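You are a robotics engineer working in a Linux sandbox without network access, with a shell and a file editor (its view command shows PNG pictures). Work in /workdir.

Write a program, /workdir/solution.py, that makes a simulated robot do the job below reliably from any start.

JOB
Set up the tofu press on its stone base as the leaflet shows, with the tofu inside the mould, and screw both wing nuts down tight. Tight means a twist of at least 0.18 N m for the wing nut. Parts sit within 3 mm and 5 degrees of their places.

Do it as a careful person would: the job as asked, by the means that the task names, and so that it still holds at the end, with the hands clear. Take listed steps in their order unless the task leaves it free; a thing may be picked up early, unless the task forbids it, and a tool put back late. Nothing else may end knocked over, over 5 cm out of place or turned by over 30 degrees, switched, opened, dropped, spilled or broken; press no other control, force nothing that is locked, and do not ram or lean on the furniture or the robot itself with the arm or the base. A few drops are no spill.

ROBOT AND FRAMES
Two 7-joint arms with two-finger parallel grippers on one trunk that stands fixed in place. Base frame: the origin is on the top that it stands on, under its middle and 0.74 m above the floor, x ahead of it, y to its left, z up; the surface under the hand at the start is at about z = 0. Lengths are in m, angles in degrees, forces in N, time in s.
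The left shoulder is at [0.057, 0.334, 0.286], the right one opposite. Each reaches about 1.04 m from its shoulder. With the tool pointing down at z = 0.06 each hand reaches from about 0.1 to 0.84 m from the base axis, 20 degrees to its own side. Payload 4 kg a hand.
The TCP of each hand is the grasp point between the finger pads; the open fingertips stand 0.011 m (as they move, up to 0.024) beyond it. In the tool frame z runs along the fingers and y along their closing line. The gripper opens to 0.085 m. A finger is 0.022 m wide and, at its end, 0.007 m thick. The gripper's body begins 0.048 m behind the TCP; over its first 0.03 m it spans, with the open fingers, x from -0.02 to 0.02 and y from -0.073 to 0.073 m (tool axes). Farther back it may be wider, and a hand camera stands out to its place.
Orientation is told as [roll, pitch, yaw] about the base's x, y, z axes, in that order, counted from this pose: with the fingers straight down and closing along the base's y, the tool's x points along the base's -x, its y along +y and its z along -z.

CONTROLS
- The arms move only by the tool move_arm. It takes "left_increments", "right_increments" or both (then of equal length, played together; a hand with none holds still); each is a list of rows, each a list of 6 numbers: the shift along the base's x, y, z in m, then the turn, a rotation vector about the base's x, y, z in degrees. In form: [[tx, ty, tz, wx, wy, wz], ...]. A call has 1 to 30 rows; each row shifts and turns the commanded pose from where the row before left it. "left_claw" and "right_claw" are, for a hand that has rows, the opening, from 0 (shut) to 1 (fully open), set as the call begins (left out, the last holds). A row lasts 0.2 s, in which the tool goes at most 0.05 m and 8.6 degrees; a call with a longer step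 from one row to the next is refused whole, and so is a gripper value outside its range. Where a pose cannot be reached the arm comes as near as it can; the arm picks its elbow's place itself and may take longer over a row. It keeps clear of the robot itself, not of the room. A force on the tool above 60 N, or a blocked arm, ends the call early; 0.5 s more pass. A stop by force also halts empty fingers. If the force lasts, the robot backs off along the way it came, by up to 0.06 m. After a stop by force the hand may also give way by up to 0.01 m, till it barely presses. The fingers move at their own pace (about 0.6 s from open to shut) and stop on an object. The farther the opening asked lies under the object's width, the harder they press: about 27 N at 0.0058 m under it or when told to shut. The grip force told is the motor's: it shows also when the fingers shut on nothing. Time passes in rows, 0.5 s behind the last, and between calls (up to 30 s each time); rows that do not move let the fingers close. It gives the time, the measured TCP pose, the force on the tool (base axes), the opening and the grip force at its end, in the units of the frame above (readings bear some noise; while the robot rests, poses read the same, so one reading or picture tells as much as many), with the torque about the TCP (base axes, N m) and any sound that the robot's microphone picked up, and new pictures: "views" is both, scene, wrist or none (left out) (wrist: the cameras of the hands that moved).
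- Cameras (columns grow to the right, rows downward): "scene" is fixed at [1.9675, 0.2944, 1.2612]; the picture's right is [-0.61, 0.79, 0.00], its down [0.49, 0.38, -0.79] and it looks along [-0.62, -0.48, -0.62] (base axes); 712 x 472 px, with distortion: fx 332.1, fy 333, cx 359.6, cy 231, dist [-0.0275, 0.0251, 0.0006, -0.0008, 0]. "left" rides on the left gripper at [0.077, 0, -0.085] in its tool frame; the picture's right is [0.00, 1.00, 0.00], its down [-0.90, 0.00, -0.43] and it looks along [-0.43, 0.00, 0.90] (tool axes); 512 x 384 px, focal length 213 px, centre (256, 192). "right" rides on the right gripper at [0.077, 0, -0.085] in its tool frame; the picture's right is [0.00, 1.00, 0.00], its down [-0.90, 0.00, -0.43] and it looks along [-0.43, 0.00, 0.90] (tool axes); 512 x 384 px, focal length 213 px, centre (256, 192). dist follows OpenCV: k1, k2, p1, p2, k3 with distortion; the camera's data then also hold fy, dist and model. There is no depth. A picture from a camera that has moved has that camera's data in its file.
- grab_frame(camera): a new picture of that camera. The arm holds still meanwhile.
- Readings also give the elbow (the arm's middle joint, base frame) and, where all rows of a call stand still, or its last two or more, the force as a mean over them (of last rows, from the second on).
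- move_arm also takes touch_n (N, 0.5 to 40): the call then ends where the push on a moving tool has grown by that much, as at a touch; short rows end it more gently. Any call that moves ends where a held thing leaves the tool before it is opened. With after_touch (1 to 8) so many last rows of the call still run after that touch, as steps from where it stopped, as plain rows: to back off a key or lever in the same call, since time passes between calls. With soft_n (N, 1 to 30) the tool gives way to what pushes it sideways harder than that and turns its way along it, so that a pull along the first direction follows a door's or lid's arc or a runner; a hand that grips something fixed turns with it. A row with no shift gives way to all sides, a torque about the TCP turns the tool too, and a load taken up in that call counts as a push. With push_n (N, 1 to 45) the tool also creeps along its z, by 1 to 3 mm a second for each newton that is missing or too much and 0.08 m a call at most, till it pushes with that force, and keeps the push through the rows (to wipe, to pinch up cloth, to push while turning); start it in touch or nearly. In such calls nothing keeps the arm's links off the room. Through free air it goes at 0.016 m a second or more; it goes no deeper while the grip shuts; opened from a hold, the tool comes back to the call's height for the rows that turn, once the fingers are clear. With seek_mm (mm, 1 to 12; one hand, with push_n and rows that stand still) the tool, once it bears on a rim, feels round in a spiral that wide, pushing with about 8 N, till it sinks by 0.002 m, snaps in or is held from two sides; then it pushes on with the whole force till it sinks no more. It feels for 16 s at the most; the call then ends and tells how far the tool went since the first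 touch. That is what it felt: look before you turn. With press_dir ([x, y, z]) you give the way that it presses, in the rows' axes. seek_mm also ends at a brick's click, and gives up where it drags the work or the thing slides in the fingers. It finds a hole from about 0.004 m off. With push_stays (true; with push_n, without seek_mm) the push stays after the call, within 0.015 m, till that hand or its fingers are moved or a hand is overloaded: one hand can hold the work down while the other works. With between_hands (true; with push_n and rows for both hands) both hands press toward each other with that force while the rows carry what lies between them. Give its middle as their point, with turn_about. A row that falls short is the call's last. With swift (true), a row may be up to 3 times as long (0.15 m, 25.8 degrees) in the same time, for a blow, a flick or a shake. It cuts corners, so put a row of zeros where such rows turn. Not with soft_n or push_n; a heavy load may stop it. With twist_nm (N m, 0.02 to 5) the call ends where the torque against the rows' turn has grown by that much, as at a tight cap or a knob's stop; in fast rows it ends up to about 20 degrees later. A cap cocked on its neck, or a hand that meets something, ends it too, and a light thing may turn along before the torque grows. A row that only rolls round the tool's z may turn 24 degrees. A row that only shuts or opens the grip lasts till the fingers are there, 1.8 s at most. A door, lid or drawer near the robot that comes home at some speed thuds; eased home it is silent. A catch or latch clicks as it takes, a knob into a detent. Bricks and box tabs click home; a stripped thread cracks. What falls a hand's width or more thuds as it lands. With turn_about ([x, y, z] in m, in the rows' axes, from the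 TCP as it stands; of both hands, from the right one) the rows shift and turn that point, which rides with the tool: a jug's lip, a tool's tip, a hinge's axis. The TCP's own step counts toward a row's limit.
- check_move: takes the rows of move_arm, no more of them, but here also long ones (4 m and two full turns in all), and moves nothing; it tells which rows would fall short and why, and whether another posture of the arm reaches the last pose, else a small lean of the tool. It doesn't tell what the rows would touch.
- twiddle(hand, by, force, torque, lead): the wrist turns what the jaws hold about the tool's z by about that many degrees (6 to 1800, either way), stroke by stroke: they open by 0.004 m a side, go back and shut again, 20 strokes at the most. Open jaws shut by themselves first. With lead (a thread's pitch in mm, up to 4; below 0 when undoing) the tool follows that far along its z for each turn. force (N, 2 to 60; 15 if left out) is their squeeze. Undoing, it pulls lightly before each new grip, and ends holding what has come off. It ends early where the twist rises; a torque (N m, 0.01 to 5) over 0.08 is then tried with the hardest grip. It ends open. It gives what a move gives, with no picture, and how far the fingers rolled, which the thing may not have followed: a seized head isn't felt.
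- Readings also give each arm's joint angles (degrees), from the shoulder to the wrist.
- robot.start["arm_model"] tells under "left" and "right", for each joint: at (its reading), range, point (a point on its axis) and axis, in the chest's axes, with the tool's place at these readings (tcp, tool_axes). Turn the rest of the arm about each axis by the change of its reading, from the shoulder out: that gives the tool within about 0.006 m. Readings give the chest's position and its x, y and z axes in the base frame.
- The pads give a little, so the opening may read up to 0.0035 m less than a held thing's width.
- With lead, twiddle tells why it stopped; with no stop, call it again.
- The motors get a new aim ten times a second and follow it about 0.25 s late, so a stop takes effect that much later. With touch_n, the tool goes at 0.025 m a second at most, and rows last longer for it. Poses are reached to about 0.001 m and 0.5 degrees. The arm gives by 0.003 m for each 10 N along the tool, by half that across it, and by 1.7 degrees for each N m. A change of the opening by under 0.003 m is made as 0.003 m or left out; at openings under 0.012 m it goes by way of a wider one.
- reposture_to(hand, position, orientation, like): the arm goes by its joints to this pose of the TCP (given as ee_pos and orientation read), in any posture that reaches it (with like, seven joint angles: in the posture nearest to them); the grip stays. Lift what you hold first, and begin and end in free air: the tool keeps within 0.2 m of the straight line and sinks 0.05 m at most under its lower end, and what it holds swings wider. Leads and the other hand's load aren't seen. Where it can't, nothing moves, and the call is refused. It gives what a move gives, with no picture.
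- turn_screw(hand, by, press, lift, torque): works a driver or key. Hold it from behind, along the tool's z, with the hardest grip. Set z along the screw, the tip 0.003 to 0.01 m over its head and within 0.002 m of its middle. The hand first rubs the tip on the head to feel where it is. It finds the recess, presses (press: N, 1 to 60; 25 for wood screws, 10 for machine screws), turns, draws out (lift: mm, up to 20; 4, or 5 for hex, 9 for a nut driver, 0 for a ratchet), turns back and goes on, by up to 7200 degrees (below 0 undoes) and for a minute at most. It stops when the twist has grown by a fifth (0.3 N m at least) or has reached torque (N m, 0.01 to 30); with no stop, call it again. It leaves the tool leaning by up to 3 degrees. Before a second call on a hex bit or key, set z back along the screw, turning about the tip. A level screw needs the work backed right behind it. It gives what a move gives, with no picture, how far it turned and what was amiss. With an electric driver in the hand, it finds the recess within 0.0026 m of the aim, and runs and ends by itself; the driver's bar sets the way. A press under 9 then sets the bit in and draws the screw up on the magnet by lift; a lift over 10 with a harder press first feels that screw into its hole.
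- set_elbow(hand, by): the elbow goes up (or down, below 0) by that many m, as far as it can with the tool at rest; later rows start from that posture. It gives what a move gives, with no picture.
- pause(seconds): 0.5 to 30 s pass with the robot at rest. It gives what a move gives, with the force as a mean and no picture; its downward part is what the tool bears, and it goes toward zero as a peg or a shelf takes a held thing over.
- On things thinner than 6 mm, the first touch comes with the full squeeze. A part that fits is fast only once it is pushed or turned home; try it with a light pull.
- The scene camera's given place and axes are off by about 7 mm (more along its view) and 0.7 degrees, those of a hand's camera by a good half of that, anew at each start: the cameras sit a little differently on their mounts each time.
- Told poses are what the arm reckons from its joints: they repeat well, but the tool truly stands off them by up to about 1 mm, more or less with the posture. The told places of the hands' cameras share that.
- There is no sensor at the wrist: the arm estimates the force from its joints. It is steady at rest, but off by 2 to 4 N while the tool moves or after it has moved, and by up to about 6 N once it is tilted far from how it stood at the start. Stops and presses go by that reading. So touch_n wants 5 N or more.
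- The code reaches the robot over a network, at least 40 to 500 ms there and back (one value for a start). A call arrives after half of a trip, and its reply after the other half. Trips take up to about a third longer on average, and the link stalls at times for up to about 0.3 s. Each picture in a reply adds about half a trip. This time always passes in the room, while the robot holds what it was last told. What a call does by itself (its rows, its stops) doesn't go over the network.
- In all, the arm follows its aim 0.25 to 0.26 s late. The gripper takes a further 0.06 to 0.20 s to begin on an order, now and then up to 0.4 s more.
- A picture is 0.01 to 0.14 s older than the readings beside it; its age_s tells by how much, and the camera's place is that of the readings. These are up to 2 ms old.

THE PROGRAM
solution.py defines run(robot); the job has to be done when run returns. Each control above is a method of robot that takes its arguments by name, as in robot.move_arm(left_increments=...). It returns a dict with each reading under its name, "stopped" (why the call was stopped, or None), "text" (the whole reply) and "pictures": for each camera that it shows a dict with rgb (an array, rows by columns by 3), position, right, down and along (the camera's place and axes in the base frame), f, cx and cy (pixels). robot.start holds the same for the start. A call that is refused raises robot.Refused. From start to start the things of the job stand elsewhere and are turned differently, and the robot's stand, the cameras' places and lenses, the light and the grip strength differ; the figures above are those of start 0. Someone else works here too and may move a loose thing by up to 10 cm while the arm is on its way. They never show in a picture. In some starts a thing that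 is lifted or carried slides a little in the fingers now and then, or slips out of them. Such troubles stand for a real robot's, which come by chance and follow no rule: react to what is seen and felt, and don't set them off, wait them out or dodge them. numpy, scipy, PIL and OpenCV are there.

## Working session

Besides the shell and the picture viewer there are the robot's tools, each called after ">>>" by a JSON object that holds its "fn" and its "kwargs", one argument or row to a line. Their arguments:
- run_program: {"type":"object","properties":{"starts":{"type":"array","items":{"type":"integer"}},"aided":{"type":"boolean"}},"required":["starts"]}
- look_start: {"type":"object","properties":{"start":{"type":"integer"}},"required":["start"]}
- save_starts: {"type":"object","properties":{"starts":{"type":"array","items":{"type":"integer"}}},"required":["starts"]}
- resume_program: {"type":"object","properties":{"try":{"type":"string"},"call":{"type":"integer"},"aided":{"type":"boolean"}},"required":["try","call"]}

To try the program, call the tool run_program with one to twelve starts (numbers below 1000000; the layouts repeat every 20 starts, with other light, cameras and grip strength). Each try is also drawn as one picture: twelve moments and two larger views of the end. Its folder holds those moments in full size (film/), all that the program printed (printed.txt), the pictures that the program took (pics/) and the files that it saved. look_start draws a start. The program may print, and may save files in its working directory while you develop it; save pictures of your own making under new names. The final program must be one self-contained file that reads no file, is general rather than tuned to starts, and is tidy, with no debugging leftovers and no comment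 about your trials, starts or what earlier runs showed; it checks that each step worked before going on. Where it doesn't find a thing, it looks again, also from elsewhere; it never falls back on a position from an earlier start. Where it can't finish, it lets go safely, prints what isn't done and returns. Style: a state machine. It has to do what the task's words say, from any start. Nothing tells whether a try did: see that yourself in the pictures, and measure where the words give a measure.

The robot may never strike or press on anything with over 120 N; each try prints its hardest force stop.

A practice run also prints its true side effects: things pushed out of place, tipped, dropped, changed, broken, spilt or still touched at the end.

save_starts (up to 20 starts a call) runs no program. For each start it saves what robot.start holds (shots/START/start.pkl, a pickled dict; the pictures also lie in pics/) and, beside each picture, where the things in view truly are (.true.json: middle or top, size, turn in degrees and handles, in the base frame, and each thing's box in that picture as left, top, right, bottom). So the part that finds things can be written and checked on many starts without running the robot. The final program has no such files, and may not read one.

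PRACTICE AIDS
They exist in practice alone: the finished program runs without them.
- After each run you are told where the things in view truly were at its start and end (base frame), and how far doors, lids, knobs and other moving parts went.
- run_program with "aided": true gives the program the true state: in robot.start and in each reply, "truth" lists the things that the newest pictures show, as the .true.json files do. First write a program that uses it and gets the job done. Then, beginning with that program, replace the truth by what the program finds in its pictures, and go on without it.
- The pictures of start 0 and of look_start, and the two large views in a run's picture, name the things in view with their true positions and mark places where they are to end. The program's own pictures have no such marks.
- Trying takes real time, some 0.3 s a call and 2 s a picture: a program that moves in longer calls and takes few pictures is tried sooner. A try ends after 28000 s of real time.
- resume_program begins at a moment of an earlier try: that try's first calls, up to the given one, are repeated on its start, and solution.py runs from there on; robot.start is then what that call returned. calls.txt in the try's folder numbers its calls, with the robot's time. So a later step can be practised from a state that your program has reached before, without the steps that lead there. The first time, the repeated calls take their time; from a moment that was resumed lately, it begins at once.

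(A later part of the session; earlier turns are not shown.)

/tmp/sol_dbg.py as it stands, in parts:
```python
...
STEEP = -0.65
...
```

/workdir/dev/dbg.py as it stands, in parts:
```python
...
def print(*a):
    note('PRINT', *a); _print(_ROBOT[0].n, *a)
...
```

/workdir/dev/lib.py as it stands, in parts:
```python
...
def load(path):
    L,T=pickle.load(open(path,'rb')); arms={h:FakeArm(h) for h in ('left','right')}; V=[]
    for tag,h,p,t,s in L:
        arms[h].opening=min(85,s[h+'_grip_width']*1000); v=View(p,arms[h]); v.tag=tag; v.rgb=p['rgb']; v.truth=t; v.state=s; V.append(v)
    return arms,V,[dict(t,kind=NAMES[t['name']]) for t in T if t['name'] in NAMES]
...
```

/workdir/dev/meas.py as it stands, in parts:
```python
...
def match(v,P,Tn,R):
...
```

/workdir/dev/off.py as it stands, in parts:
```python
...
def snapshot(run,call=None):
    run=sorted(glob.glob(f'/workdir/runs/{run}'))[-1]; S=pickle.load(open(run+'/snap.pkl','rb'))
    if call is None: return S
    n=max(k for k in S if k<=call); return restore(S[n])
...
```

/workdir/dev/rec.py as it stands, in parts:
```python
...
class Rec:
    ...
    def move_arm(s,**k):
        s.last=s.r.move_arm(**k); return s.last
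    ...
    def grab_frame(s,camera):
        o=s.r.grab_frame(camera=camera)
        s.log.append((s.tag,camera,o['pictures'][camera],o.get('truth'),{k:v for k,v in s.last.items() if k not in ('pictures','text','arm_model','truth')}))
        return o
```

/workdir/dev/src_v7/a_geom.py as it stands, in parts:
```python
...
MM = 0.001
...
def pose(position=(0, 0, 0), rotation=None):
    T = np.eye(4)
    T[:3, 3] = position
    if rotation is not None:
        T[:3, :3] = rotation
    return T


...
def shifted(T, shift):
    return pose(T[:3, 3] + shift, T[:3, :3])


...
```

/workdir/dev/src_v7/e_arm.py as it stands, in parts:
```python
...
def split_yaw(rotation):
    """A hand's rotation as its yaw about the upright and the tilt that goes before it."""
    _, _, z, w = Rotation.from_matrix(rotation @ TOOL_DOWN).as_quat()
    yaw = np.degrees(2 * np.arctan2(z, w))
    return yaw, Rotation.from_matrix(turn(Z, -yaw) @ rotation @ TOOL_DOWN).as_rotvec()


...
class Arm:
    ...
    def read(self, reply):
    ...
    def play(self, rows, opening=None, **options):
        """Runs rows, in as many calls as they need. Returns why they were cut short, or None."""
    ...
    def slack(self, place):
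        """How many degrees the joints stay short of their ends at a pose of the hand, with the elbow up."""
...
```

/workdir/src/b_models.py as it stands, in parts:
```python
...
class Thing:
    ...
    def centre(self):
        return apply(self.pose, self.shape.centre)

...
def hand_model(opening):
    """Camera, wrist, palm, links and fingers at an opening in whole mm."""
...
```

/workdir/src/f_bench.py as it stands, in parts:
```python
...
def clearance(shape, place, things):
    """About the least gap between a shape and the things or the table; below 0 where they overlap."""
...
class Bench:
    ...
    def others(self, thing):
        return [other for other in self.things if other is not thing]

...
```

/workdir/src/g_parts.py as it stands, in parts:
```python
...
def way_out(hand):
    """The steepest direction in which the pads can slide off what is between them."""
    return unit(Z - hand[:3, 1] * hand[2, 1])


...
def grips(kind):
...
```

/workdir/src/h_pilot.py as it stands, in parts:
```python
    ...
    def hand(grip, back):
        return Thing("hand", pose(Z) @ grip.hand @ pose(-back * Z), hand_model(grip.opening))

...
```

>>> {"fn": "resume_program", "kwargs": {
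  "try": "049_start63",
  "call": 1008,
  "aided": true
}}

```text
start 63: the program ran to its end; ended at 1803 s after 8 calls; force stops 0; side effects: tofu nut0 is still touched; picture: runs/050_start63/film.png
truly, at the start (base frame, m): stone press base middle [0.524, 0.03, 0.076], turned 96.0 degrees; drain board middle [0.606, -0.285, 0.019], turned 87.0 degrees; block of tofu middle [0.491, -0.329, 0.023], turned 87.0 degrees; pressing board middle [0.411, -0.325, 0.024], turned 87.0 degrees; round pressure block middle [0.502, -0.188, 0.023], turned -48.0 degrees; press crossbar middle [0.525, 0.4, 0.02], turned -180.0 degrees; long mould board middle [0.54, 0.28, 0.035], turned 90.0 degrees; short mould board middle [0.64, 0.28, 0.035], turned 90.0 degrees; long mould board middle [0.49, 0.28, 0.035], turned 90.0 degrees; short mould board middle [0.59, 0.28, 0.035], turned 90.0 degrees; wing nut middle [0.427, -0.223, 0.014], turned -101.0 degrees; wing nut middle [0.416, 0.238, 0.014], turned 10.0 degrees; tofu press leaflet middle [0.24, 0.02, 0.133], turned 90.0 degrees; tofu tray middle [0.526, -0.281, 0.007], turned 87.0 degrees; mould board tray middle [0.525, 0.315, 0.009], turned 90.0 degrees
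truly, at the end (base frame, m): stone press base middle [0.524, 0.03, 0.076], turned 96.0 degrees; drain board middle [0.523, 0.029, 0.036], turned 96.0 degrees; pressing board middle [0.524, 0.028, 0.093], turned 96.0 degrees; round pressure block middle [0.524, 0.028, 0.102], turned -73.0 degrees; press crossbar middle [0.524, 0.029, 0.127], turned 96.0 degrees; long mould board middle [0.558, 0.032, 0.06], turned 96.0 degrees; short mould board middle [0.518, 0.083, 0.06], turned -174.0 degrees; long mould board middle [0.49, 0.025, 0.06], turned 96.0 degrees; short mould board middle [0.531, -0.027, 0.06], turned -174.0 degrees; wing nut middle [0.513, 0.133, 0.146], turned -153.0 degrees; wing nut middle [0.535, -0.074, 0.146], turned -40.0 degrees; mould board tray middle [0.525, 0.315, 0.009], turned 90.0 degrees; tofu press leaflet middle [0.24, 0.02, 0.133], turned 90.0 degrees; tofu tray middle [0.526, -0.281, 0.007], turned 87.0 degrees
[('stone', [524.0, 30.0, 76.0], 96.0), ('wing ', [512.0, 133.0, 146.0], -82.0), ('wing ', [535.0, -74.0, 146.0], -40.0)]
[512.9 131.9 168.2] (np.float64(261.0000872665069), array([ 0., -0., -0.]))
0 243 [512.8 131.2 167.9] [2.8 1.3 0.6] [ 0.06  0.52 -0.07] 27.5 0.1 
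1 225 [512.7 131.2 167.8] [-1.  -2.5 -1. ] [0.42 0.15 0.03] 28.0 0.3 
2 207 [513.  131.4 167.7] [-1.   0.8  1.3] [ 0.23  0.07 -0.14] 28.0 0.3 
3 189 [511.6 131.7 167.6] [-4.   1.5  2.2] [ 0.21  0.17 -0.04] 28.0 1.6 
4 172 [511.5 132.1 167.4] [-4.2  1.5 -0.9] [0.2  0.16 0.15] 29.499999999999996 3.0 
5 156 [513.3 133.6 168.4] [0.8 0.  0.6] [0.25 0.27 0.52] 32.0 13.2 stopped in row 6 (left hand): the torque grew by the amount 
[('stone', [524.0, 30.0, 76.0], 96.0), ('wing ', [513.0, 133.0, 146.0], -153.0), ('wing ', [535.0, -74.0, 146.0], -40.0)]
```

```bash
cd /workdir; cat > /tmp/probe.py <<'E'

def run(robot):
    np.set_printoptions(precision=2, suppress=True, linewidth=200)
    arm = Arm(robot, 'left')
    def truth():
        r = robot.grab_frame(camera='left')
        print([(t['name'][:5], np.round(np.array(t['centre'])*1000,1).tolist(), t['yaw']) for t in r['truth'] if t['name'] in ('wing nut','stone press base')][:2])
    for k in range(18):
        rows = [[0,0,0,0,0,-2.98]]*(30 if k < 1 else 2)
        st = arm.play(rows, **(dict(twist_nm=0.5) if k==0 else {}))
        print(round(split_yaw(arm.pose[:3,:3])[0]), arm.force, arm.moment[2], round(arm.opening,1), arm.squeeze, (st or '')[:40])
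        if k%6==5: truth()
E
cat src/a_geom.py src/b_models.py src/c_vision.py src/e_arm.py /tmp/probe.py > solution.py; python -c "import solution"
```

```text
(no output)
```

>>> {"fn": "resume_program", "kwargs": {
  "try": "049_start63",
  "call": 1008,
  "aided": true
}}

```text
start 63: the program ran to its end; ended at 1821 s after 21 calls; force stops 0; side effects: tofu nut0 is still touched; picture: runs/051_start63/film.png
truly, at the start (base frame, m): stone press base middle [0.524, 0.03, 0.076], turned 96.0 degrees; drain board middle [0.606, -0.285, 0.019], turned 87.0 degrees; block of tofu middle [0.491, -0.329, 0.023], turned 87.0 degrees; pressing board middle [0.411, -0.325, 0.024], turned 87.0 degrees; round pressure block middle [0.502, -0.188, 0.023], turned -48.0 degrees; press crossbar middle [0.525, 0.4, 0.02], turned -180.0 degrees; long mould board middle [0.54, 0.28, 0.035], turned 90.0 degrees; short mould board middle [0.64, 0.28, 0.035], turned 90.0 degrees; long mould board middle [0.49, 0.28, 0.035], turned 90.0 degrees; short mould board middle [0.59, 0.28, 0.035], turned 90.0 degrees; wing nut middle [0.427, -0.223, 0.014], turned -101.0 degrees; wing nut middle [0.416, 0.238, 0.014], turned 10.0 degrees; tofu press leaflet middle [0.24, 0.02, 0.133], turned 90.0 degrees; tofu tray middle [0.526, -0.281, 0.007], turned 87.0 degrees; mould board tray middle [0.525, 0.315, 0.009], turned 90.0 degrees
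truly, at the end (base frame, m): stone press base middle [0.522, 0.031, 0.076], turned 96.0 degrees; drain board middle [0.522, 0.03, 0.036], turned 96.0 degrees; block of tofu middle [0.523, 0.03, 0.056], turned 96.0 degrees; pressing board middle [0.523, 0.029, 0.093], turned 96.0 degrees; round pressure block middle [0.523, 0.029, 0.102], turned -73.0 degrees; press crossbar middle [0.522, 0.03, 0.127], turned 96.0 degrees; long mould board middle [0.556, 0.033, 0.06], turned 96.0 degrees; short mould board middle [0.516, 0.084, 0.06], turned -174.0 degrees; long mould board middle [0.489, 0.026, 0.06], turned 96.0 degrees; short mould board middle [0.529, -0.026, 0.06], turned -174.0 degrees; wing nut middle [0.511, 0.134, 0.146], turned 160.0 degrees; wing nut middle [0.534, -0.072, 0.146], turned -40.0 degrees; mould board tray middle [0.525, 0.315, 0.009], turned 90.0 degrees; tofu press leaflet middle [0.24, 0.02, 0.133], turned 90.0 degrees; tofu tray middle [0.526, -0.281, 0.007], turned 87.0 degrees
172 [-3.2  0.1 -0.4] 0.19 29.3 3.6 
166 [0.4 0.7 0.6] -0.09 36.7 0.0 
160 [-0.3  2.6  1.1] -0.04 28.5 0.9 
155 [ 0.5  3.8 -0.3] 0.63 30.5 15.0 
150 [-0.1  1.9  0.3] 0.75 30.5 15.1 
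144 [-0.1  2.2  2.9] 0.91 30.7 14.9 
[('stone', [524.0, 30.0, 76.0], 96.0), ('wing ', [513.0, 133.0, 146.0], -167.0)]
138 [-2.4  3.1  0. ] 1.18 30.7 15.5 
132 [-1.8  3.  -1. ] 1.42 31.2 17.4 
127 [0.9 4.3 0.3] 1.52 31.5 18.1 
121 [-1.4  3.1 -0.3] 1.41 32.8 18.1 
116 [ 1.   3.5 -0.3] 1.84 33.3 17.7 
110 [ 4.3  4.2 -0.1] 1.78 34.5 18.3 
[('stone', [524.0, 30.0, 76.0], 96.0), ('wing ', [513.0, 133.0, 146.0], 163.0)]
101 [10.3 -3.1 -0.1] 0.37 31.2 15.4 
95 [11.  -5.  -0.6] 0.42 31.5 16.6 
89 [11.4 -7.7  1.2] 0.23 30.7 15.5 
82 [ 4.5 -6.6  1. ] -0.1 37.5 0.0 
76 [ 5.4  2.  -0.1] -0.14 25.3 1.5 stopped in row 2 (left hand): the held t
70 [ 0.2 -3.2 -0.2] 0.08 28.0 0.0 
[('stone', [522.0, 31.0, 76.0], 96.0), ('wing ', [511.0, 134.0, 146.0], 160.0)]
```

```bash
cd /workdir; cat > /tmp/probe.py <<'E'

def run(robot):
    np.set_printoptions(precision=2, suppress=True, linewidth=200)
    arm = Arm(robot, 'left')
    for k, n in enumerate([30, 30]):
        r = robot.move_arm(left_increments=[[0,0,0,0,0,-2.98]]*n, twist_nm=0.5); arm.read(r)
        print(round(split_yaw(arm.pose[:3,:3])[0]), arm.force, arm.moment[2], round(arm.opening,1), arm.squeeze, r['stopped'], r['time'])
    print(r['text'][:300], '...', r['text'][-300:])
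    r = robot.grab_frame(camera='left')
    print([(t['name'][:5], np.round(np.array(t['centre'])*1000,1).tolist(), t['yaw']) for t in r['truth'] if t['name'] in ('wing nut','stone press base')][:2])
E
cat src/a_geom.py src/b_models.py src/c_vision.py src/e_arm.py /tmp/probe.py > solution.py; python -c "import solution"; ls runs/051_start63 runs/049_start63 | head -30
```

```text
runs/049_start63:
calls.txt
film
film.png
log.pkl
notes.txt
pics
printed.txt
snap.pkl
solution.py

runs/051_start63:
calls.txt
film
film.png
pics
printed.txt
solution.py
```

>>> {"fn": "resume_program", "kwargs": {
  "try": "049_start63",
  "call": 1008,
  "aided": true
}}

```text
start 63: the program ran to its end; ended at 1806 s after 3 calls; force stops 0; side effects: tofu nut0 is still touched; picture: runs/052_start63/film.png
truly, at the start (base frame, m): stone press base middle [0.524, 0.03, 0.076], turned 96.0 degrees; drain board middle [0.606, -0.285, 0.019], turned 87.0 degrees; block of tofu middle [0.491, -0.329, 0.023], turned 87.0 degrees; pressing board middle [0.411, -0.325, 0.024], turned 87.0 degrees; round pressure block middle [0.502, -0.188, 0.023], turned -48.0 degrees; press crossbar middle [0.525, 0.4, 0.02], turned -180.0 degrees; long mould board middle [0.54, 0.28, 0.035], turned 90.0 degrees; short mould board middle [0.64, 0.28, 0.035], turned 90.0 degrees; long mould board middle [0.49, 0.28, 0.035], turned 90.0 degrees; short mould board middle [0.59, 0.28, 0.035], turned 90.0 degrees; wing nut middle [0.427, -0.223, 0.014], turned -101.0 degrees; wing nut middle [0.416, 0.238, 0.014], turned 10.0 degrees; tofu press leaflet middle [0.24, 0.02, 0.133], turned 90.0 degrees; tofu tray middle [0.526, -0.281, 0.007], turned 87.0 degrees; mould board tray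 middle [0.525, 0.315, 0.009], turned 90.0 degrees
truly, at the end (base frame, m): stone press base middle [0.518, 0.04, 0.076], turned 97.0 degrees; drain board middle [0.518, 0.039, 0.036], turned 97.0 degrees; pressing board middle [0.519, 0.038, 0.092], turned 97.0 degrees; round pressure block middle [0.519, 0.038, 0.102], turned -72.0 degrees; press crossbar middle [0.519, 0.04, 0.127], turned 97.0 degrees; long mould board middle [0.552, 0.043, 0.06], turned 97.0 degrees; short mould board middle [0.512, 0.093, 0.06], turned -173.0 degrees; long mould board middle [0.485, 0.035, 0.06], turned 97.0 degrees; short mould board middle [0.526, -0.016, 0.06], turned -173.0 degrees; wing nut middle [0.505, 0.143, 0.146], turned -151.0 degrees; wing nut middle [0.531, -0.063, 0.146], turned -39.0 degrees; mould board tray middle [0.525, 0.315, 0.009], turned 90.0 degrees; tofu press leaflet middle [0.24, 0.02, 0.133], turned 90.0 degrees; tofu tray middle [0.526, -0.281, 0.007], turned 87.0 degrees
172 [-3.2  0.1 -0.4] 0.19 29.3 3.6 None 1798.1
82 [  1.4 -12.4   3. ] 0.12 27.5 0.0 None 1805.5
time: 1805.5
left_ee_pos: [0.512, 0.1214, 0.1714]
left_orientation: [-0.3, 0.9, 82.1]
left_ft_force: [1.4, -12.4, 3.0]
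left_moment: [-0.29, 0.26, 0.12]
left_grip_width: 0.0275
left_grasp_force: 0.0
left_joint angles: [3.6, 36.9, -34.1, 87.6, 21.7, 61.7, 55.4]
left_elbow: [0.3101, 0.3211, 0.624]
righ ... 48
right_grasp_force: 0.1
right_joint angles: [-4.8, 8.7, 19.5, 98.6, -2.9, 73.3, 114.6]
right_elbow: [0.1251, -0.3411, 0.701]
left joints allow a turn about the tool's z of: [150.0, -300.0]
chest position: [-0.0, 0.0001, 0.2858]
chest axes: [[1.0, 0.0, 0.0], [0.0, 1.0, 0.0001], [0.0, -0.0001, 1.0]]
[('stone', [518.0, 40.0, 76.0], 97.0), ('wing ', [505.0, 143.0, 146.0], -151.0)]
```

```bash
cd /workdir; python - <<'E'
import glob,re,numpy as np
rows=[]
for f in sorted(glob.glob('runs/0[34]*/notes.txt')):
    for l in open(f,errors='ignore'):
        m=re.match(r" *(\d+) stroke (\d+) \S+ \[(.*?)\] (\S+) (\S+)",l)
        if m:
            F=np.array(m[3].split(),float); rows.append((f[5:16],int(m[2]),np.hypot(*F[:2]),F[2],float(m[4]),float(m[5])))
free=[r for r in rows if abs(r[4])<0.3 and r[0]!='049_start63']
print(len(free), np.percentile([r[2] for r in free],[50,90,99,100]))
print(sorted([(round(r[2],1),r[0],r[1],r[5]) for r in free])[-12:])
print(np.unique([round(r[5],1) for r in free],return_counts=True))
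t=[r for r in rows if r[4]>=0.3]; print(len(t),np.percentile([r[2] for r in t],[50,90,100]), np.unique([r[1] for r in t],return_counts=True))
E
grep -h "twists" runs/04[589]*/notes.txt | awk '{print $3,$4}' | tr '\n' ';' | cut -c1-1500
```

```text
1083 [1.48660687 2.77992796 4.40183877 8.34505842]
[(np.float64(4.4), '035_start45', 3, 28.3), (np.float64(4.4), '045_start29', 5, 28.3), (np.float64(4.4), '045_start53', 6, 28.4), (np.float64(4.7), '032_start13', 7, 28.8), (np.float64(4.7), '045_start34', 9, 28.3), (np.float64(4.8), '045_start53', 5, 28.4), (np.float64(4.9), '045_start53', 8, 28.0), (np.float64(5.0), '045_start52', 4, 28.4), (np.float64(5.1), '045_start53', 10, 28.4), (np.float64(6.0), '045_start53', 11, 28.4), (np.float64(6.4), '045_start53', 7, 28.4), (np.float64(8.3), '030_start3/', 13, 28.3)]
(array([26.5, 27.4, 27.6, 27.9, 28. , 28.1, 28.2, 28.3, 28.4, 28.5, 28.7,
       28.8, 28.9, 29.1, 29.2, 29.3, 30. , 30.7, 30.8, 31.2, 37.5]), array([  1,   1,  13,  16,  10,  15,   1, 278, 321, 136,  89, 140,  52,
         1,   2,   2,   1,   1,   1,   1,   1]))
125 [1.70880075 3.38252295 5.65154846] (array([ 1,  2,  3,  4,  6,  7,  8,  9, 12, 13, 14]), array([ 2,  2,  2,  3,  1,  3,  1,  1, 18, 89,  3]))
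0.32 7.30;0.47 7.10;0.69 7.20;0.70 7.70;0.63 7.30;0.61 7.40;0.65 9.20;0.78 9.00;0.85 9.90;0.93 10.10;1.05 10.50;0.25 0.10;0.26 0.10;0.24 0.10;0.22 0.10;0.29 0.40;0.31 0.50;0.28 0.80;0.24 0.20;0.22 1.20;0.19 0.10;0.13 0.90;0.11 0.10;0.15 0.10;0.02 0.00;0.03 0.10;0.18 2.80;0.71 17.20;0.03 0.30;0.06 1.10;0.00 0.00;0.31 3.60;0.75 17.70;0.48 6.30;0.38 5.50;0.12 0.10;0.13 0.00;0.14 0.00;0.19 1.00;0.30 3.20;0.73 17.00;0.88 16.40;0.29 2.60;0.02 0.00;0.07 0.00;0.23 0.10;0.27 1.70;0.47 4.70;0.79 18.70;0.68 20.80;0.89 18.90;0.19 0.40;0.40 1.90;0.87 16.20;0.12 0.80;0.11 0.90;0.18 2.90;0.04 1.90;0.21 3.30;0.56 15.50;0.17 3.20;0.24 4.90;0.22 4.70;0.72 16.00;0.40 7.80;0.43 7.40;0.57 9.40;0.69 8.80;0.70 8.80;0.78 9.20;0.78 10.20;0.90 10.70;0.69 8.60;0.73 9.50;0.78 10.20;0.93 10.70;0.50 14.90;0.54 14.80;0.10 1.10;0.09 0.10;0.07 0.00;0.08 1.90;0.25 2.50;0.69 14.90;0.62 14.90;0.02 0.00;0.00 0.10;0.06 0.10;-0.04 0.00;-0.04 0.90;0.21 3.50;0.74 18.70;0.85 18.00;0.32 5.00;0.79 17.30;-0.03 0.00;0.31 4.90;0.74 18.40;0.35 7.70;0.43 9.00;0.66 9.40;0.69 10.30;0.64 10.60;0.57 8.40;0.63 7.80;0.59 8.70;0.58 8.20;0.68 9.10;0.59 9.40;0.69 10.40;0.76 10.30;0.34 7.90;0.40 13.00;0.09 3.00;0.04 2.20;0.52 14.70;0.01 0.40;-0.01 2.10;0.56 16.20;0.24 0.60;0.06 0.80;0.07 0.30;0.07 0.60;-0.01 0.40;-0.03 0.70;-0.02 0.60;0.00 0.10;-0.02 1.00;-0.09 0.30;-0.01 0.60;-0.05 0.40;0.45 8.70;0.49 10.50;0.53 11.30;0.00 0.00;0.27 4.40;0.02 0.10;0.08 0.00;0.07 0.10;0.03 0.50;0.21 1.90;0.70 16.60;0.69 15.70;0.63 8.20;0.68 8.20;0.88
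```

```bash
cd /workdir; S=1.35 python dev/show.py 049_start72 76 84 85 94 95; sed -n 74,86p runs/049_start72/calls.txt | tr '\n' ';'; python - <<'E'
import pickle,numpy as np
P,R=pickle.load(open('runs/049_start72/log.pkl','rb'))
for n,(h,p,t,s) in P.items():
    if 65<n<100: print(n,h,[(np.round(np.array(x['centre'])*1000),x['yaw'],x['tilt']) for x in t if x['name']=='drain board'],s['right_ee_pos'],s['right_orientation'],s['right_grip_width'],s['right_grasp_force'])
E
```

```text
74 146.5 s move_arm;75 147.8 s move_arm;76 148.1 s grab_frame;77 149.8 s move_arm;78 150.4 s check_move;79 157.2 s move_arm;80 158.5 s move_arm;81 158.9 s check_move;82 165.6 s move_arm;83 168.7 s move_arm;84 169.0 s grab_frame;85 169.3 s grab_frame;86 171.3 s check_move;68 right [(array([ 610., -321.,   19.]), 92.0, 0)] [0.6126, -0.3219, 0.1182] [-0.4, 3.4, 131.4] 0.0851 0.0
71 right [(array([ 610., -321.,   19.]), 92.0, 0)] [0.5637, -0.322, 0.102] [0.1, 0.2, -88.0] 0.0196 0.0
76 right [(array([ 609., -290.,   19.]), 92.0, 0)] [0.5627, -0.3206, 0.0424] [0.3, 0.1, -88.1] 0.014 37.5
84 right [(array([601., -15.,  84.]), 37.0, 37)] [0.551, 0.007, 0.0891] [0.0, 0.6, -142.3] 0.014 38.2
85 left [(array([601., -15.,  84.]), 37.0, 37)] [0.551, 0.007, 0.0891] [0.0, 0.6, -142.3] 0.014 38.2
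94 right [(array([598., -14.,  94.]), 39.0, 35)] [0.5488, 0.0091, 0.0992] [0.8, -5.5, -141.9] 0.014 37.9
95 left [(array([598., -14.,  94.]), 39.0, 35)] [0.5488, 0.0091, 0.0992] [0.8, -5.5, -141.9] 0.014 37.9
```

View /workdir/v/s.png

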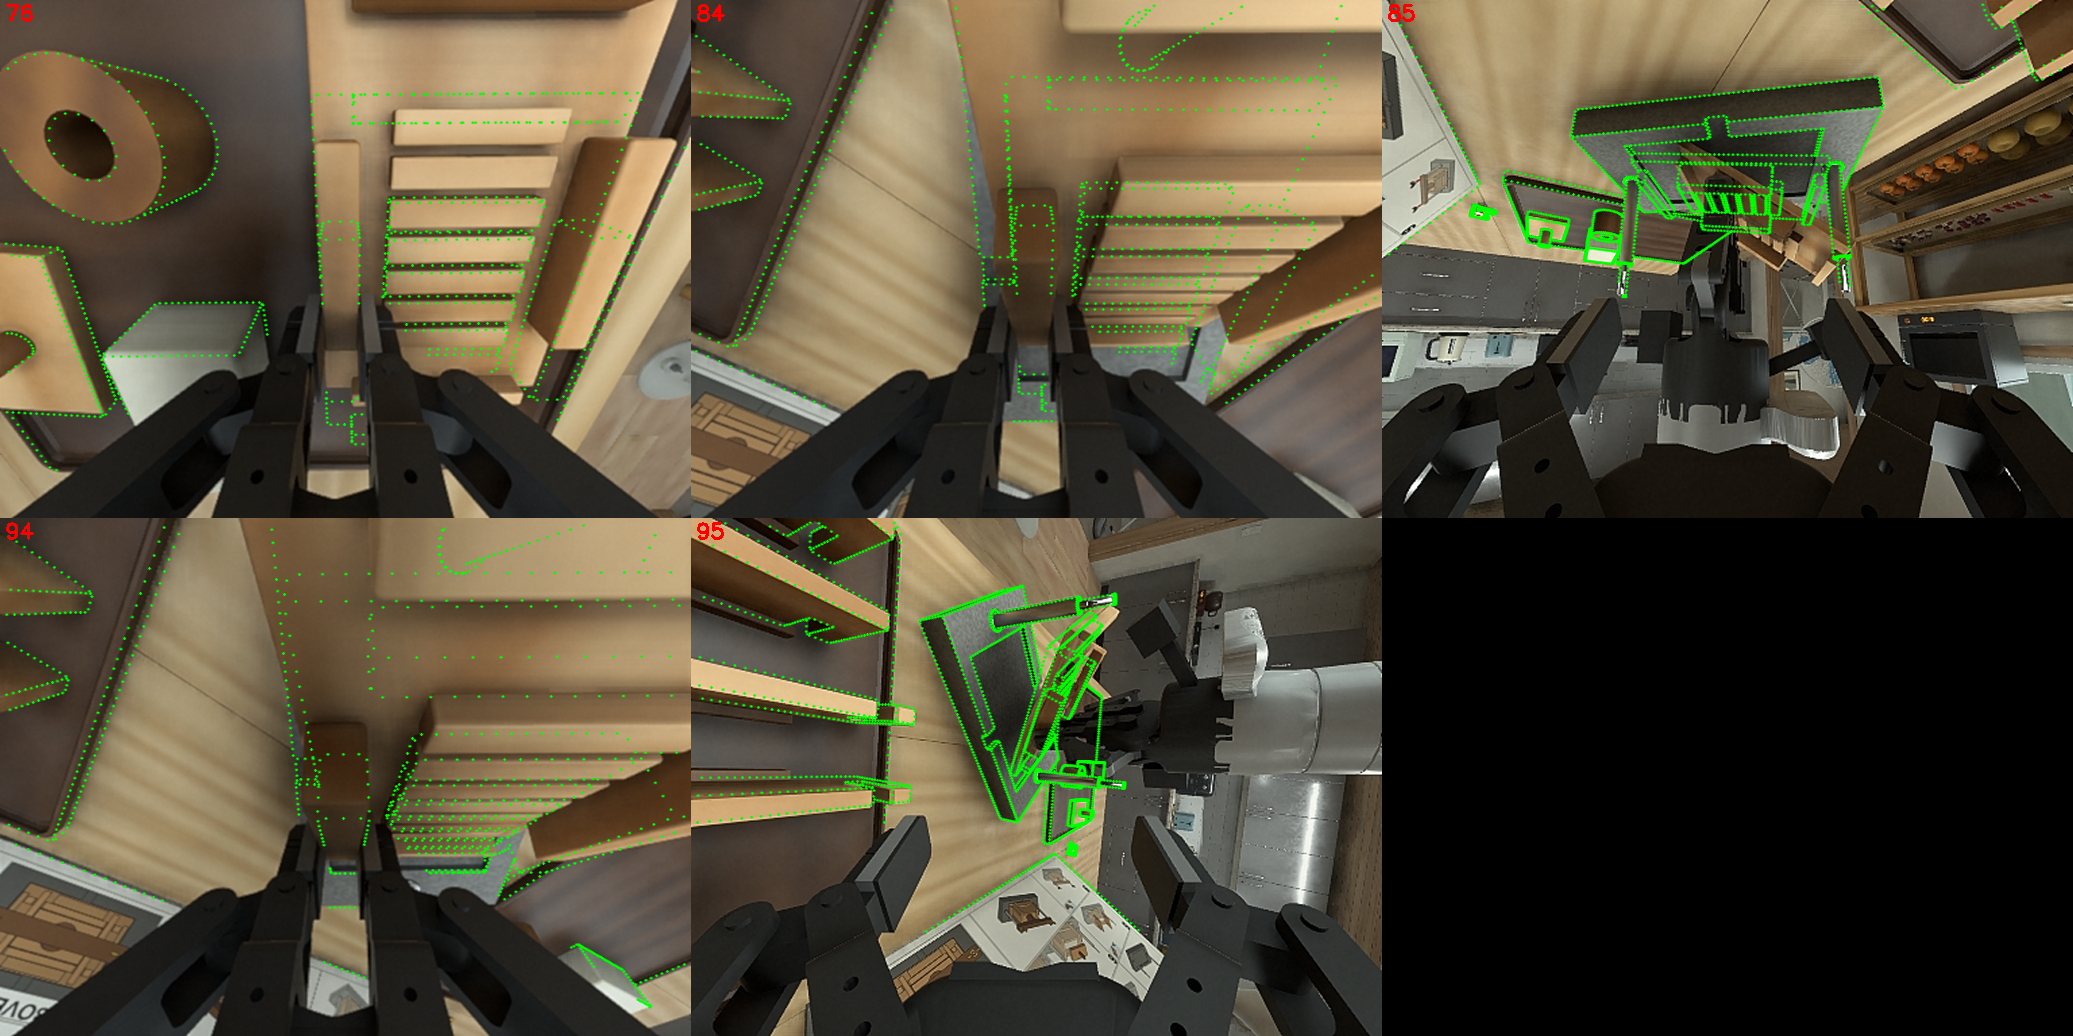

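```bash
cd /workdir; ./n 049_start69 325 490 "$(cat X)|slides|stray|watch" | cut -c1-150 | head -50; ./n 049_start60 870 1000 "$(cat X)|slides|watch" | uniq -f2 | cut -c1-150 | head -50
```

```text
 325 examine 0.82 [539.55 279.6 34.43] [0. 0.01 1.] T[0 0 1]/0
 325 plan [('left', 'fit', 5, 48, [495, 62, 29])]
 332 pick 0.96 [0.04 -0.19 0.24] 10.00 41.80 [2.4 0.5 0.4] T[0 1 1]/0
 336 stop: stopped in row 11 (left hand): the held thing left the tool; the commanded pose is now the measured one
 336 SOUND heard: thud
 336 PRINT short board: the left hand did not reach its goal (stopped in row 11 (left hand): the held thing left the tool; the commanded pose is now t
 338 look_nearby short board
 356 examine 0.90 [560.61 248.61 30.05] [0.16 0.88 0.46] T[0 0 1]/63
 356 nudge short board
 371 examine 0.88 [563.37 259.14 30.32] [0. 0.88 0.47] T[1 1 1]/62
 371 nudge short board
 386 examine 0.90 [563.25 270.57 31.18] [0.05 0.88 0.47] T[1 0 1]/62
 386 nudge short board
 401 examine 0.88 [563.28 289.36 30.3] [-0. 0.89 0.46] T[0 1 1]/62
 401 nudge short board
 416 examine 0.70 [565.6 292.12 30.1] [-0. 0.88 0.47] T[0 1 1]/62
 416 nudge short board
 431 examine 0.76 [565.85 275.68 30.24] [0. 0.88 0.47] T[0 0 1]/62
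 431 nudge short board
 446 examine 0.80 [565.88 293.3 30.32] [0. 0.89 0.46] T[0 1 1]/62
 446 nudge short board
 461 examine 0.83 [565.45 307.6 30.15] [-0. 0.89 0.46] T[1 0 1]/62
 461 nudge short board
 476 examine 0.81 [565.94 297.38 32.73] [-0.15 0.87 0.46] T[0 1 0]/63
 476 nudge short board
 476 PRINT short board: no grip is free
 485 examine 0.82 [566.15 297.48 32.91] [-0.15 0.88 0.46] T[0 1 0]/63
 485 nudge short board
 485 PRINT short board: no grip is free
 870 INSPECT wing nut 0.39 [0.94 -0.43 0.] [-0.01 -0.64 -0.6] T[-1 -1 -1]/0
 876 examine 0.79 [376.41 -115.17 13.81] [0.29 0.96 0.01] T[-1 -2 0]/90
 876 plan [('right', 'pass on', 6, 25, [437, -267, 101]), ('left', 'fit', 0, 45, [570, 22, 142])]
 883 pick 0.75 [0.57 0.57 0.06] 21.20 40.90 [0.2 1. 0.7] T[-1 -2 0]/90
 887 stop: stopped in row 7 (right hand): the held thing left the tool; the commanded pose is now the measured one
 887 SOUND heard: thud
 887 PRINT wing nut: the right hand did not reach its goal (stopped in row 7 (right hand): the held thing left the tool; the commanded pose is now the
 889 look_nearby wing nut
 898 stray 0.01 0.35 [336.46 -85.55 12.37] [0.29 0.96 -0.03] T[-12 0 2]/172
 898 stray 0.01 0.39 [341.05 -82.04 23.07] [0.17 0.93 -0.32] T[-17 -4 -9]/172
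 898 stray 0.01 0.44 [324.89 -82.72 26.24] [0.38 -0.06 0.92] T[-1 -3 -12]/172
 898 stray 0.03 0.44 [324.89 -82.72 26.24] [0.38 -0.06 0.92] T[-1 -3 -12]/172
 898 stray 0.03 0.52 [324.06 -84.65 22.26] [0.06 0.27 0.96] T[0 -1 -8]/172
 898 stray 0.05 0.52 [324.06 -84.65 22.26] [0.06 0.27 0.96] T[0 -1 -8]/172
 898 stray 0.07 0.52 [324.06 -84.65 22.26] [0.06 0.27 0.96] T[0 -1 -8]/172
 898 stray 0.10 0.52 [324.06 -84.65 22.26] [0.06 0.27 0.96] T[0 -1 -8]/172
 898 stray 0.12 0.52 [324.06 -84.65 22.26] [0.06 0.27 0.96] T[0 -1 -8]/172
 907 examine 0.38 [323.99 -84.13 22.98] [-0.01 0.07 1.] T[0 -2 -9]/172
 907 PRINT wing nut: it is not where it was seen
 907 look_nearby wing nut
 917 wing nut [(0.4), (0.3)] [328.7 -91.29 11.46]
 917 wing nut [(0.4), (0.3)] [328.76 -91.37 11.42]
 917 stray 0.01 0.38 [329.05 -91.3 13.45] [0.28 0.96 -0.01] T[-5 5 1]/172
 917 stray 0.01 0.45 [319.76 -84.98 10.32] [-0.01 0.98 -0.19] T[4 -1 4]/172
 917 stray 0.01 0.45 [320.87 -85.6 13.48] [-0.09 0.98 -0.15] T[3 0 1]/172
 917 stray 0.01 0.51 [323.8 -83.27 19.48] [0.36 0.08 0.93] T[0 -3 -5]/172
 917 stray 0.03 0.51 [323.8 -83.27 19.48] [0.36 0.08 0.93] T[0 -3 -5]/172
 917 stray 0.05 0.51 [323.8 -83.27 19.48] [0.36 0.08 0.93] T[0 -3 -5]/172
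 917 stray 0.07 0.51 [323.8 -83.27 19.48] [0.36 0.08 0.93] T[0 -3 -5]/172
 917 stray 0.10 0.51 [323.8 -83.27 19.48] [0.36 0.08 0.93] T[0 -3 -5]/172
 917 stray 0.12 0.51 [323.8 -83.27 19.48] [0.36 0.08 0.93] T[0 -3 -5]/172
 926 examine 0.35 [321.12 -83.92 19.95] [0.38 0.1 0.92] T[3 -2 -6]/172
 926 PRINT wing nut: it is not where it was seen
 926 look_nearby wing nut
 935 stray 0.01 0.39 [331.35 -83.36 21.2] [0.49 0.87 -0.02] T[-7 -3 -7]/172
 935 stray 0.01 0.48 [324.65 -84.39 22.33] [-0.04 0.32 0.95] T[-1 -2 -8]/172
 935 stray 0.03 0.48 [324.65 -84.39 22.33] [-0.04 0.32 0.95] T[-1 -2 -8]/172
 935 stray 0.05 0.48 [324.65 -84.39 22.33] [-0.04 0.32 0.95] T[-1 -2 -8]/172
 935 stray 0.07 0.48 [324.65 -84.39 22.33] [-0.04 0.32 0.95] T[-1 -2 -8]/172
 935 stray 0.10 0.48 [324.65 -84.39 22.33] [-0.04 0.32 0.95] T[-1 -2 -8]/172
 935 stray 0.12 0.48 [324.65 -84.39 22.33] [-0.04 0.32 0.95] T[-1 -2 -8]/172
 935 look_around wing nut
 944 wing nut [(0.41), (0.38)] [332.18 -94.53 12.42]
 944 wing nut [(0.4), (0.38)] [332.16 -94.54 12.37]
 944 stray 0.01 0.36 [330.71 -77.8 14.93] [0.29 0.96 0.03] T[-7 -8 -1]/172
 944 stray 0.01 0.42 [331.62 -94.55 14.89] [-0.25 0.95 -0.2] T[-8 9 -1]/172
 944 stray 0.01 0.51 [329.95 -83.2 12.69] [-0.21 0.48 -0.85] T[-6 -3 1]/172
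 944 stray 0.03 0.51 [329.95 -83.2 12.69] [-0.21 0.48 -0.85] T[-6 -3 1]/172
 944 stray 0.05 0.51 [329.95 -83.2 12.69] [-0.21 0.48 -0.85] T[-6 -3 1]/172
 944 stray 0.07 0.51 [329.95 -83.2 12.69] [-0.21 0.48 -0.85] T[-6 -3 1]/172
```

```bash
cd /workdir; S=2 C=130,60,390,300 python dev/show.py 049_start60 901p 904p 907p; cp v/s.png v/a.png; S=1.35 python dev/show.py 049_start69 350 353 356 470 473 476; python - <<'E'
import cv2,numpy as np
a,b=cv2.imread('v/a.png'),cv2.imread('v/s.png')
a=cv2.copyMakeBorder(a,0,0,0,b.shape[1]-a.shape[1],cv2.BORDER_CONSTANT); cv2.imwrite('v/s.png',np.vstack([a,b]))
E
```

```text
(no output)
```

View /workdir/v/s.png

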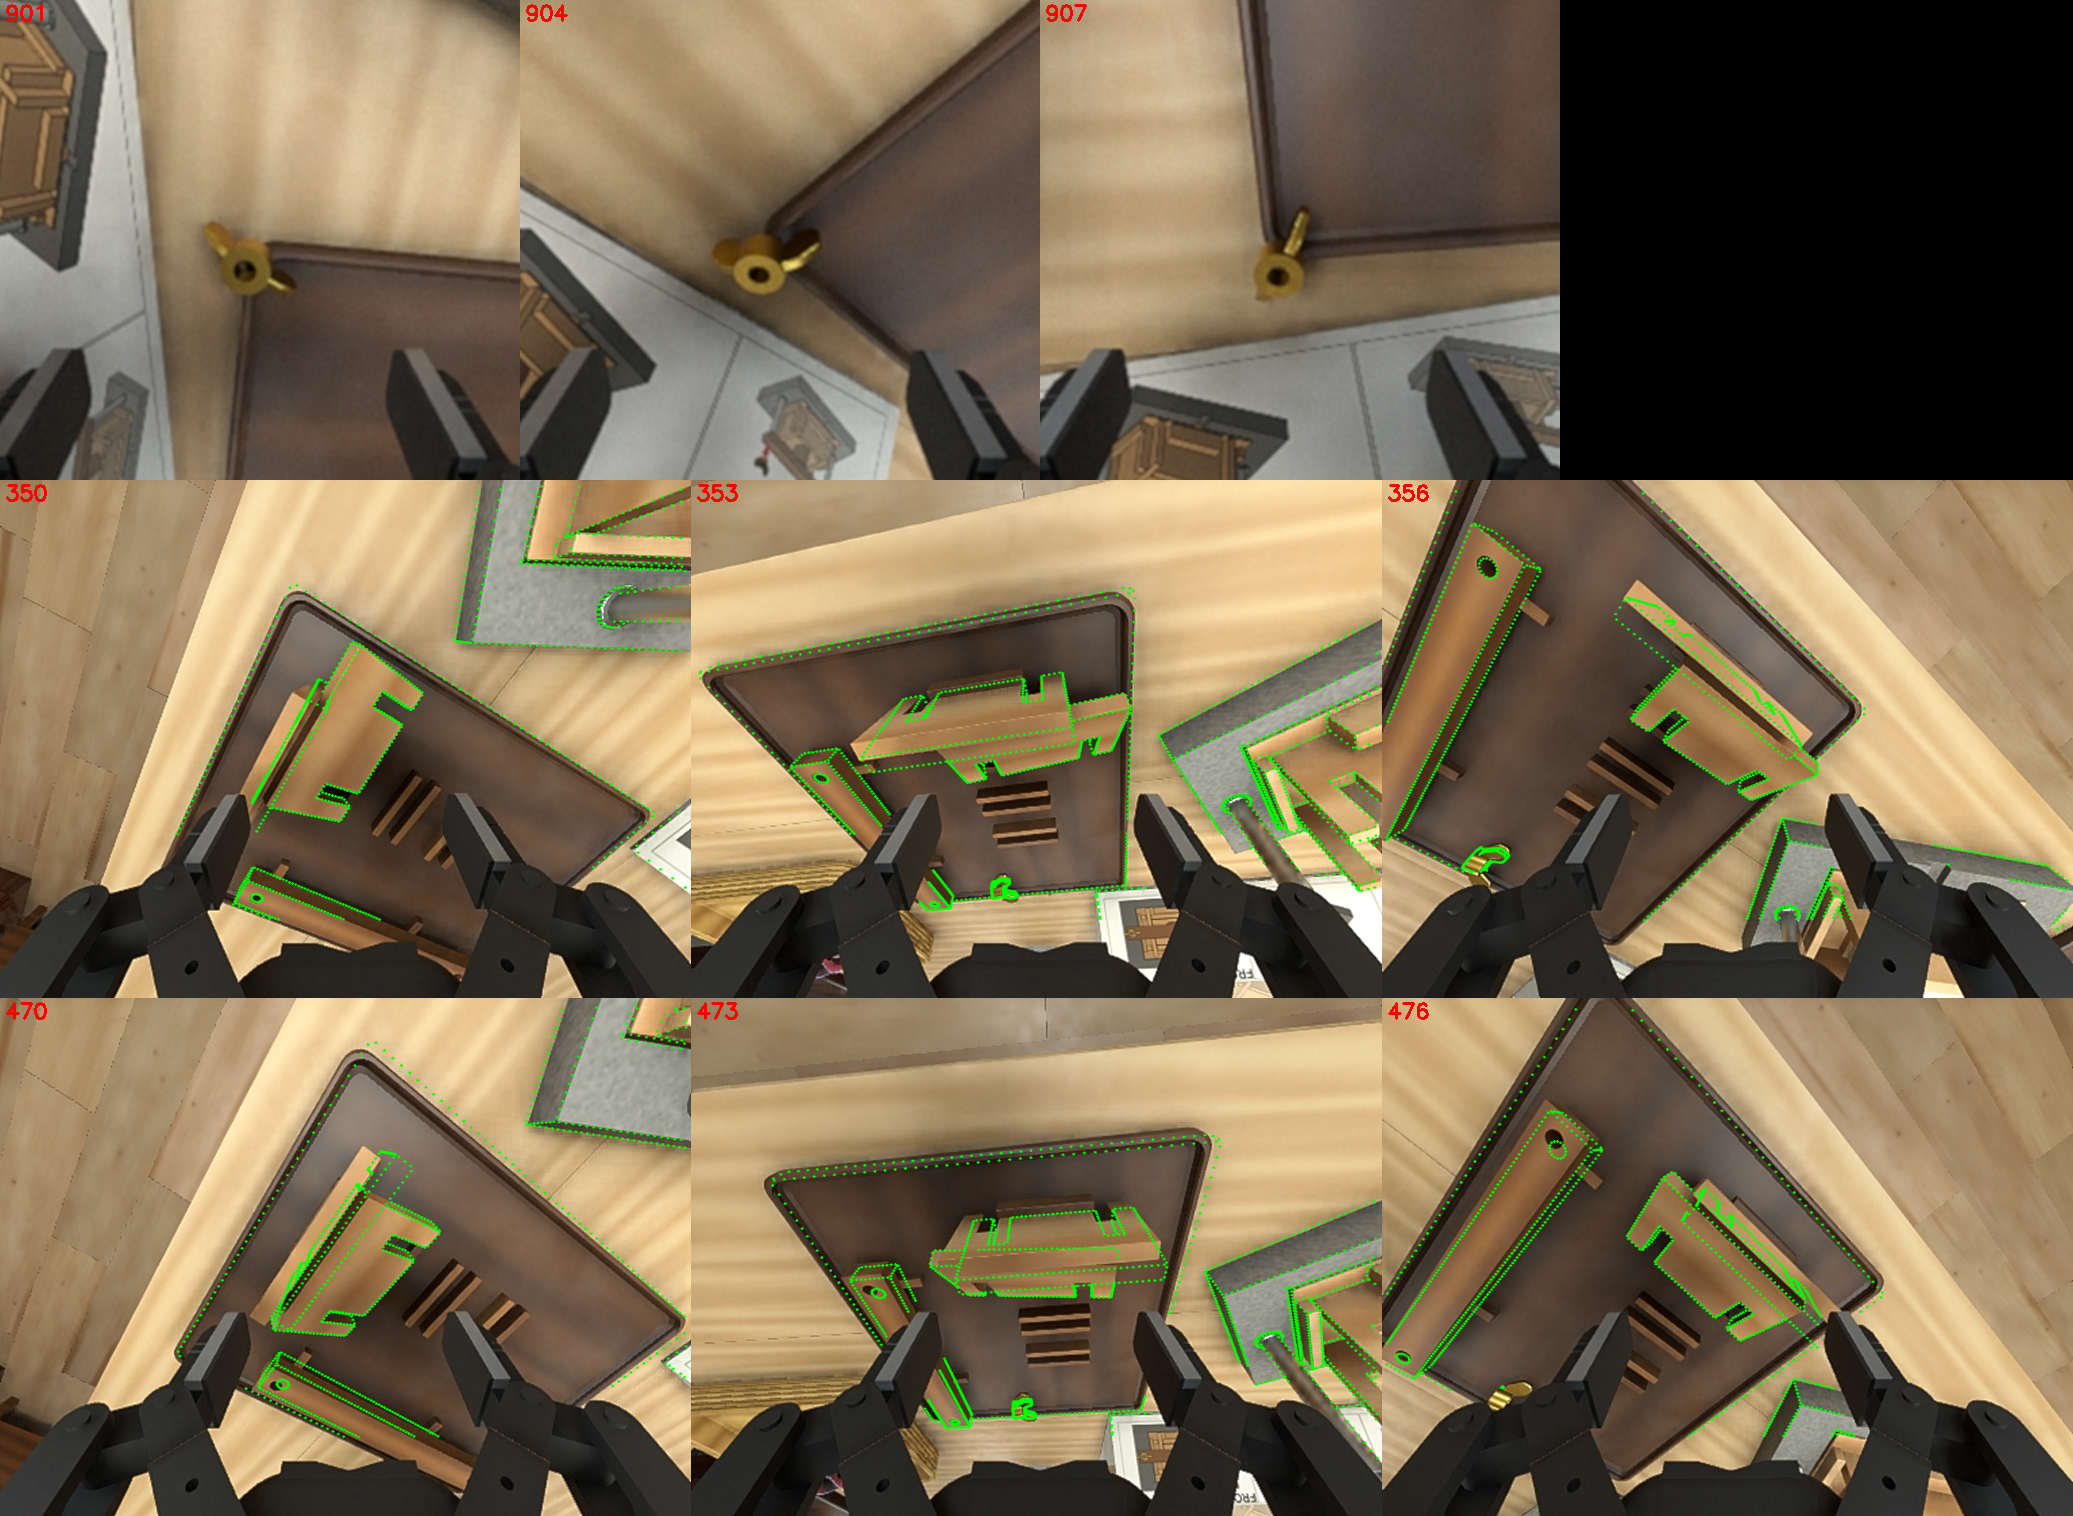

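```bash
cd /workdir; cat > dev/t9.py <<'E'
exec(open('/workdir/dev/off.py').read())
def at(run,call):
    j=snapshot(run,call); d=sorted(glob.glob(f'/workdir/runs/{run}'))[-1]
    P,R=pickle.load(open(d+'/log.pkl','rb')); r=[r for r in R if r['n']==call][0]; b=j.bench; n=len(b.furnishings); m=len(b.press)
    T=[Thing(k,p) for k,p in r['things']]; b.loose=T[n:len(T)-m]; j.part=[t for t in b.loose if t.kind==j.todo[0]][-1]; j.arm=j.arms[int(j.part.centre[1]>0)]
    return j
if __name__=='__main__' and len(sys.argv)>2:
    j=at(sys.argv[1],int(sys.argv[2])); p=j.part; a=j.arm; print(p.kind,p.centre, p.pose[:3,:3])
    for g in grips(p.kind):
        h=p.pose@g.hand
        if h[2,2]<STEEP:
            H=hand_model(g.opening); L=[]
            for t in j.bench.others(p)+j.bench.keep_out:
                c=min(clearance(H,shifted(h,r*MM*way_out(h)),[t]) for r in (0,15,30,45))/MM
                if c<0.8: L.append((t.kind,round(c,1)))
            print(g.cost,g.width,np.int32(g.hand[:3,3]*1000),'slack',round(a.slack(h)),L)
E
python dev/t9.py 049_start69 356
```

```text
short board [0.56 0.25 0.03] [[ 0.03 -0.47  0.88]
 [ 0.99 -0.13 -0.1 ]
 [ 0.16  0.88  0.46]]
12.875 60.0 [39 15 30] slack 6 [('short board', np.float64(-3.9)), ('rack', np.float64(-1.3))]
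12.875 60.0 [39 15 30] slack 6 [('short board', np.float64(-3.9)), ('rack', np.float64(-1.3))]
11.25 60.0 [26 15 30] slack 8 [('short board', np.float64(-4.2)), ('rack', np.float64(-2.9))]
11.25 60.0 [26 15 30] slack 9 [('short board', np.float64(-4.2)), ('rack', np.float64(-2.9))]
9.625 60.0 [13 15 30] slack 7 [('short board', np.float64(-4.6)), ('rack', np.float64(-3.6))]
9.625 60.0 [13 15 30] slack 12 [('short board', np.float64(-4.6)), ('rack', np.float64(-3.6))]
8.0 60.0 [ 0 15 30] slack 7 [('short board', np.float64(-4.9)), ('rack', np.float64(-3.6))]
8.0 60.0 [ 0 15 30] slack 15 [('short board', np.float64(-4.9)), ('rack', np.float64(-3.6))]
9.625 60.0 [-12  15  30] slack 6 [('short board', np.float64(-4.7)), ('rack', np.float64(-2.9))]
9.625 60.0 [-12  15  30] slack 18 [('short board', np.float64(-4.7)), ('rack', np.float64(-2.9))]
11.25 60.0 [-25  15  30] slack 5 [('short board', np.float64(-4.3))]
11.25 60.0 [-25  15  30] slack 21 [('short board', np.float64(-4.3)), ('base', np.float64(-7.6))]
12.875 60.0 [-39  15  30] slack 5 [('tray', np.float64(0.7))]
12.875 60.0 [-39  15  30] slack 24 [('tray', np.float64(0.7)), ('base', np.float64(-18.1)), ('long board', np.float64(-2.4))]
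```

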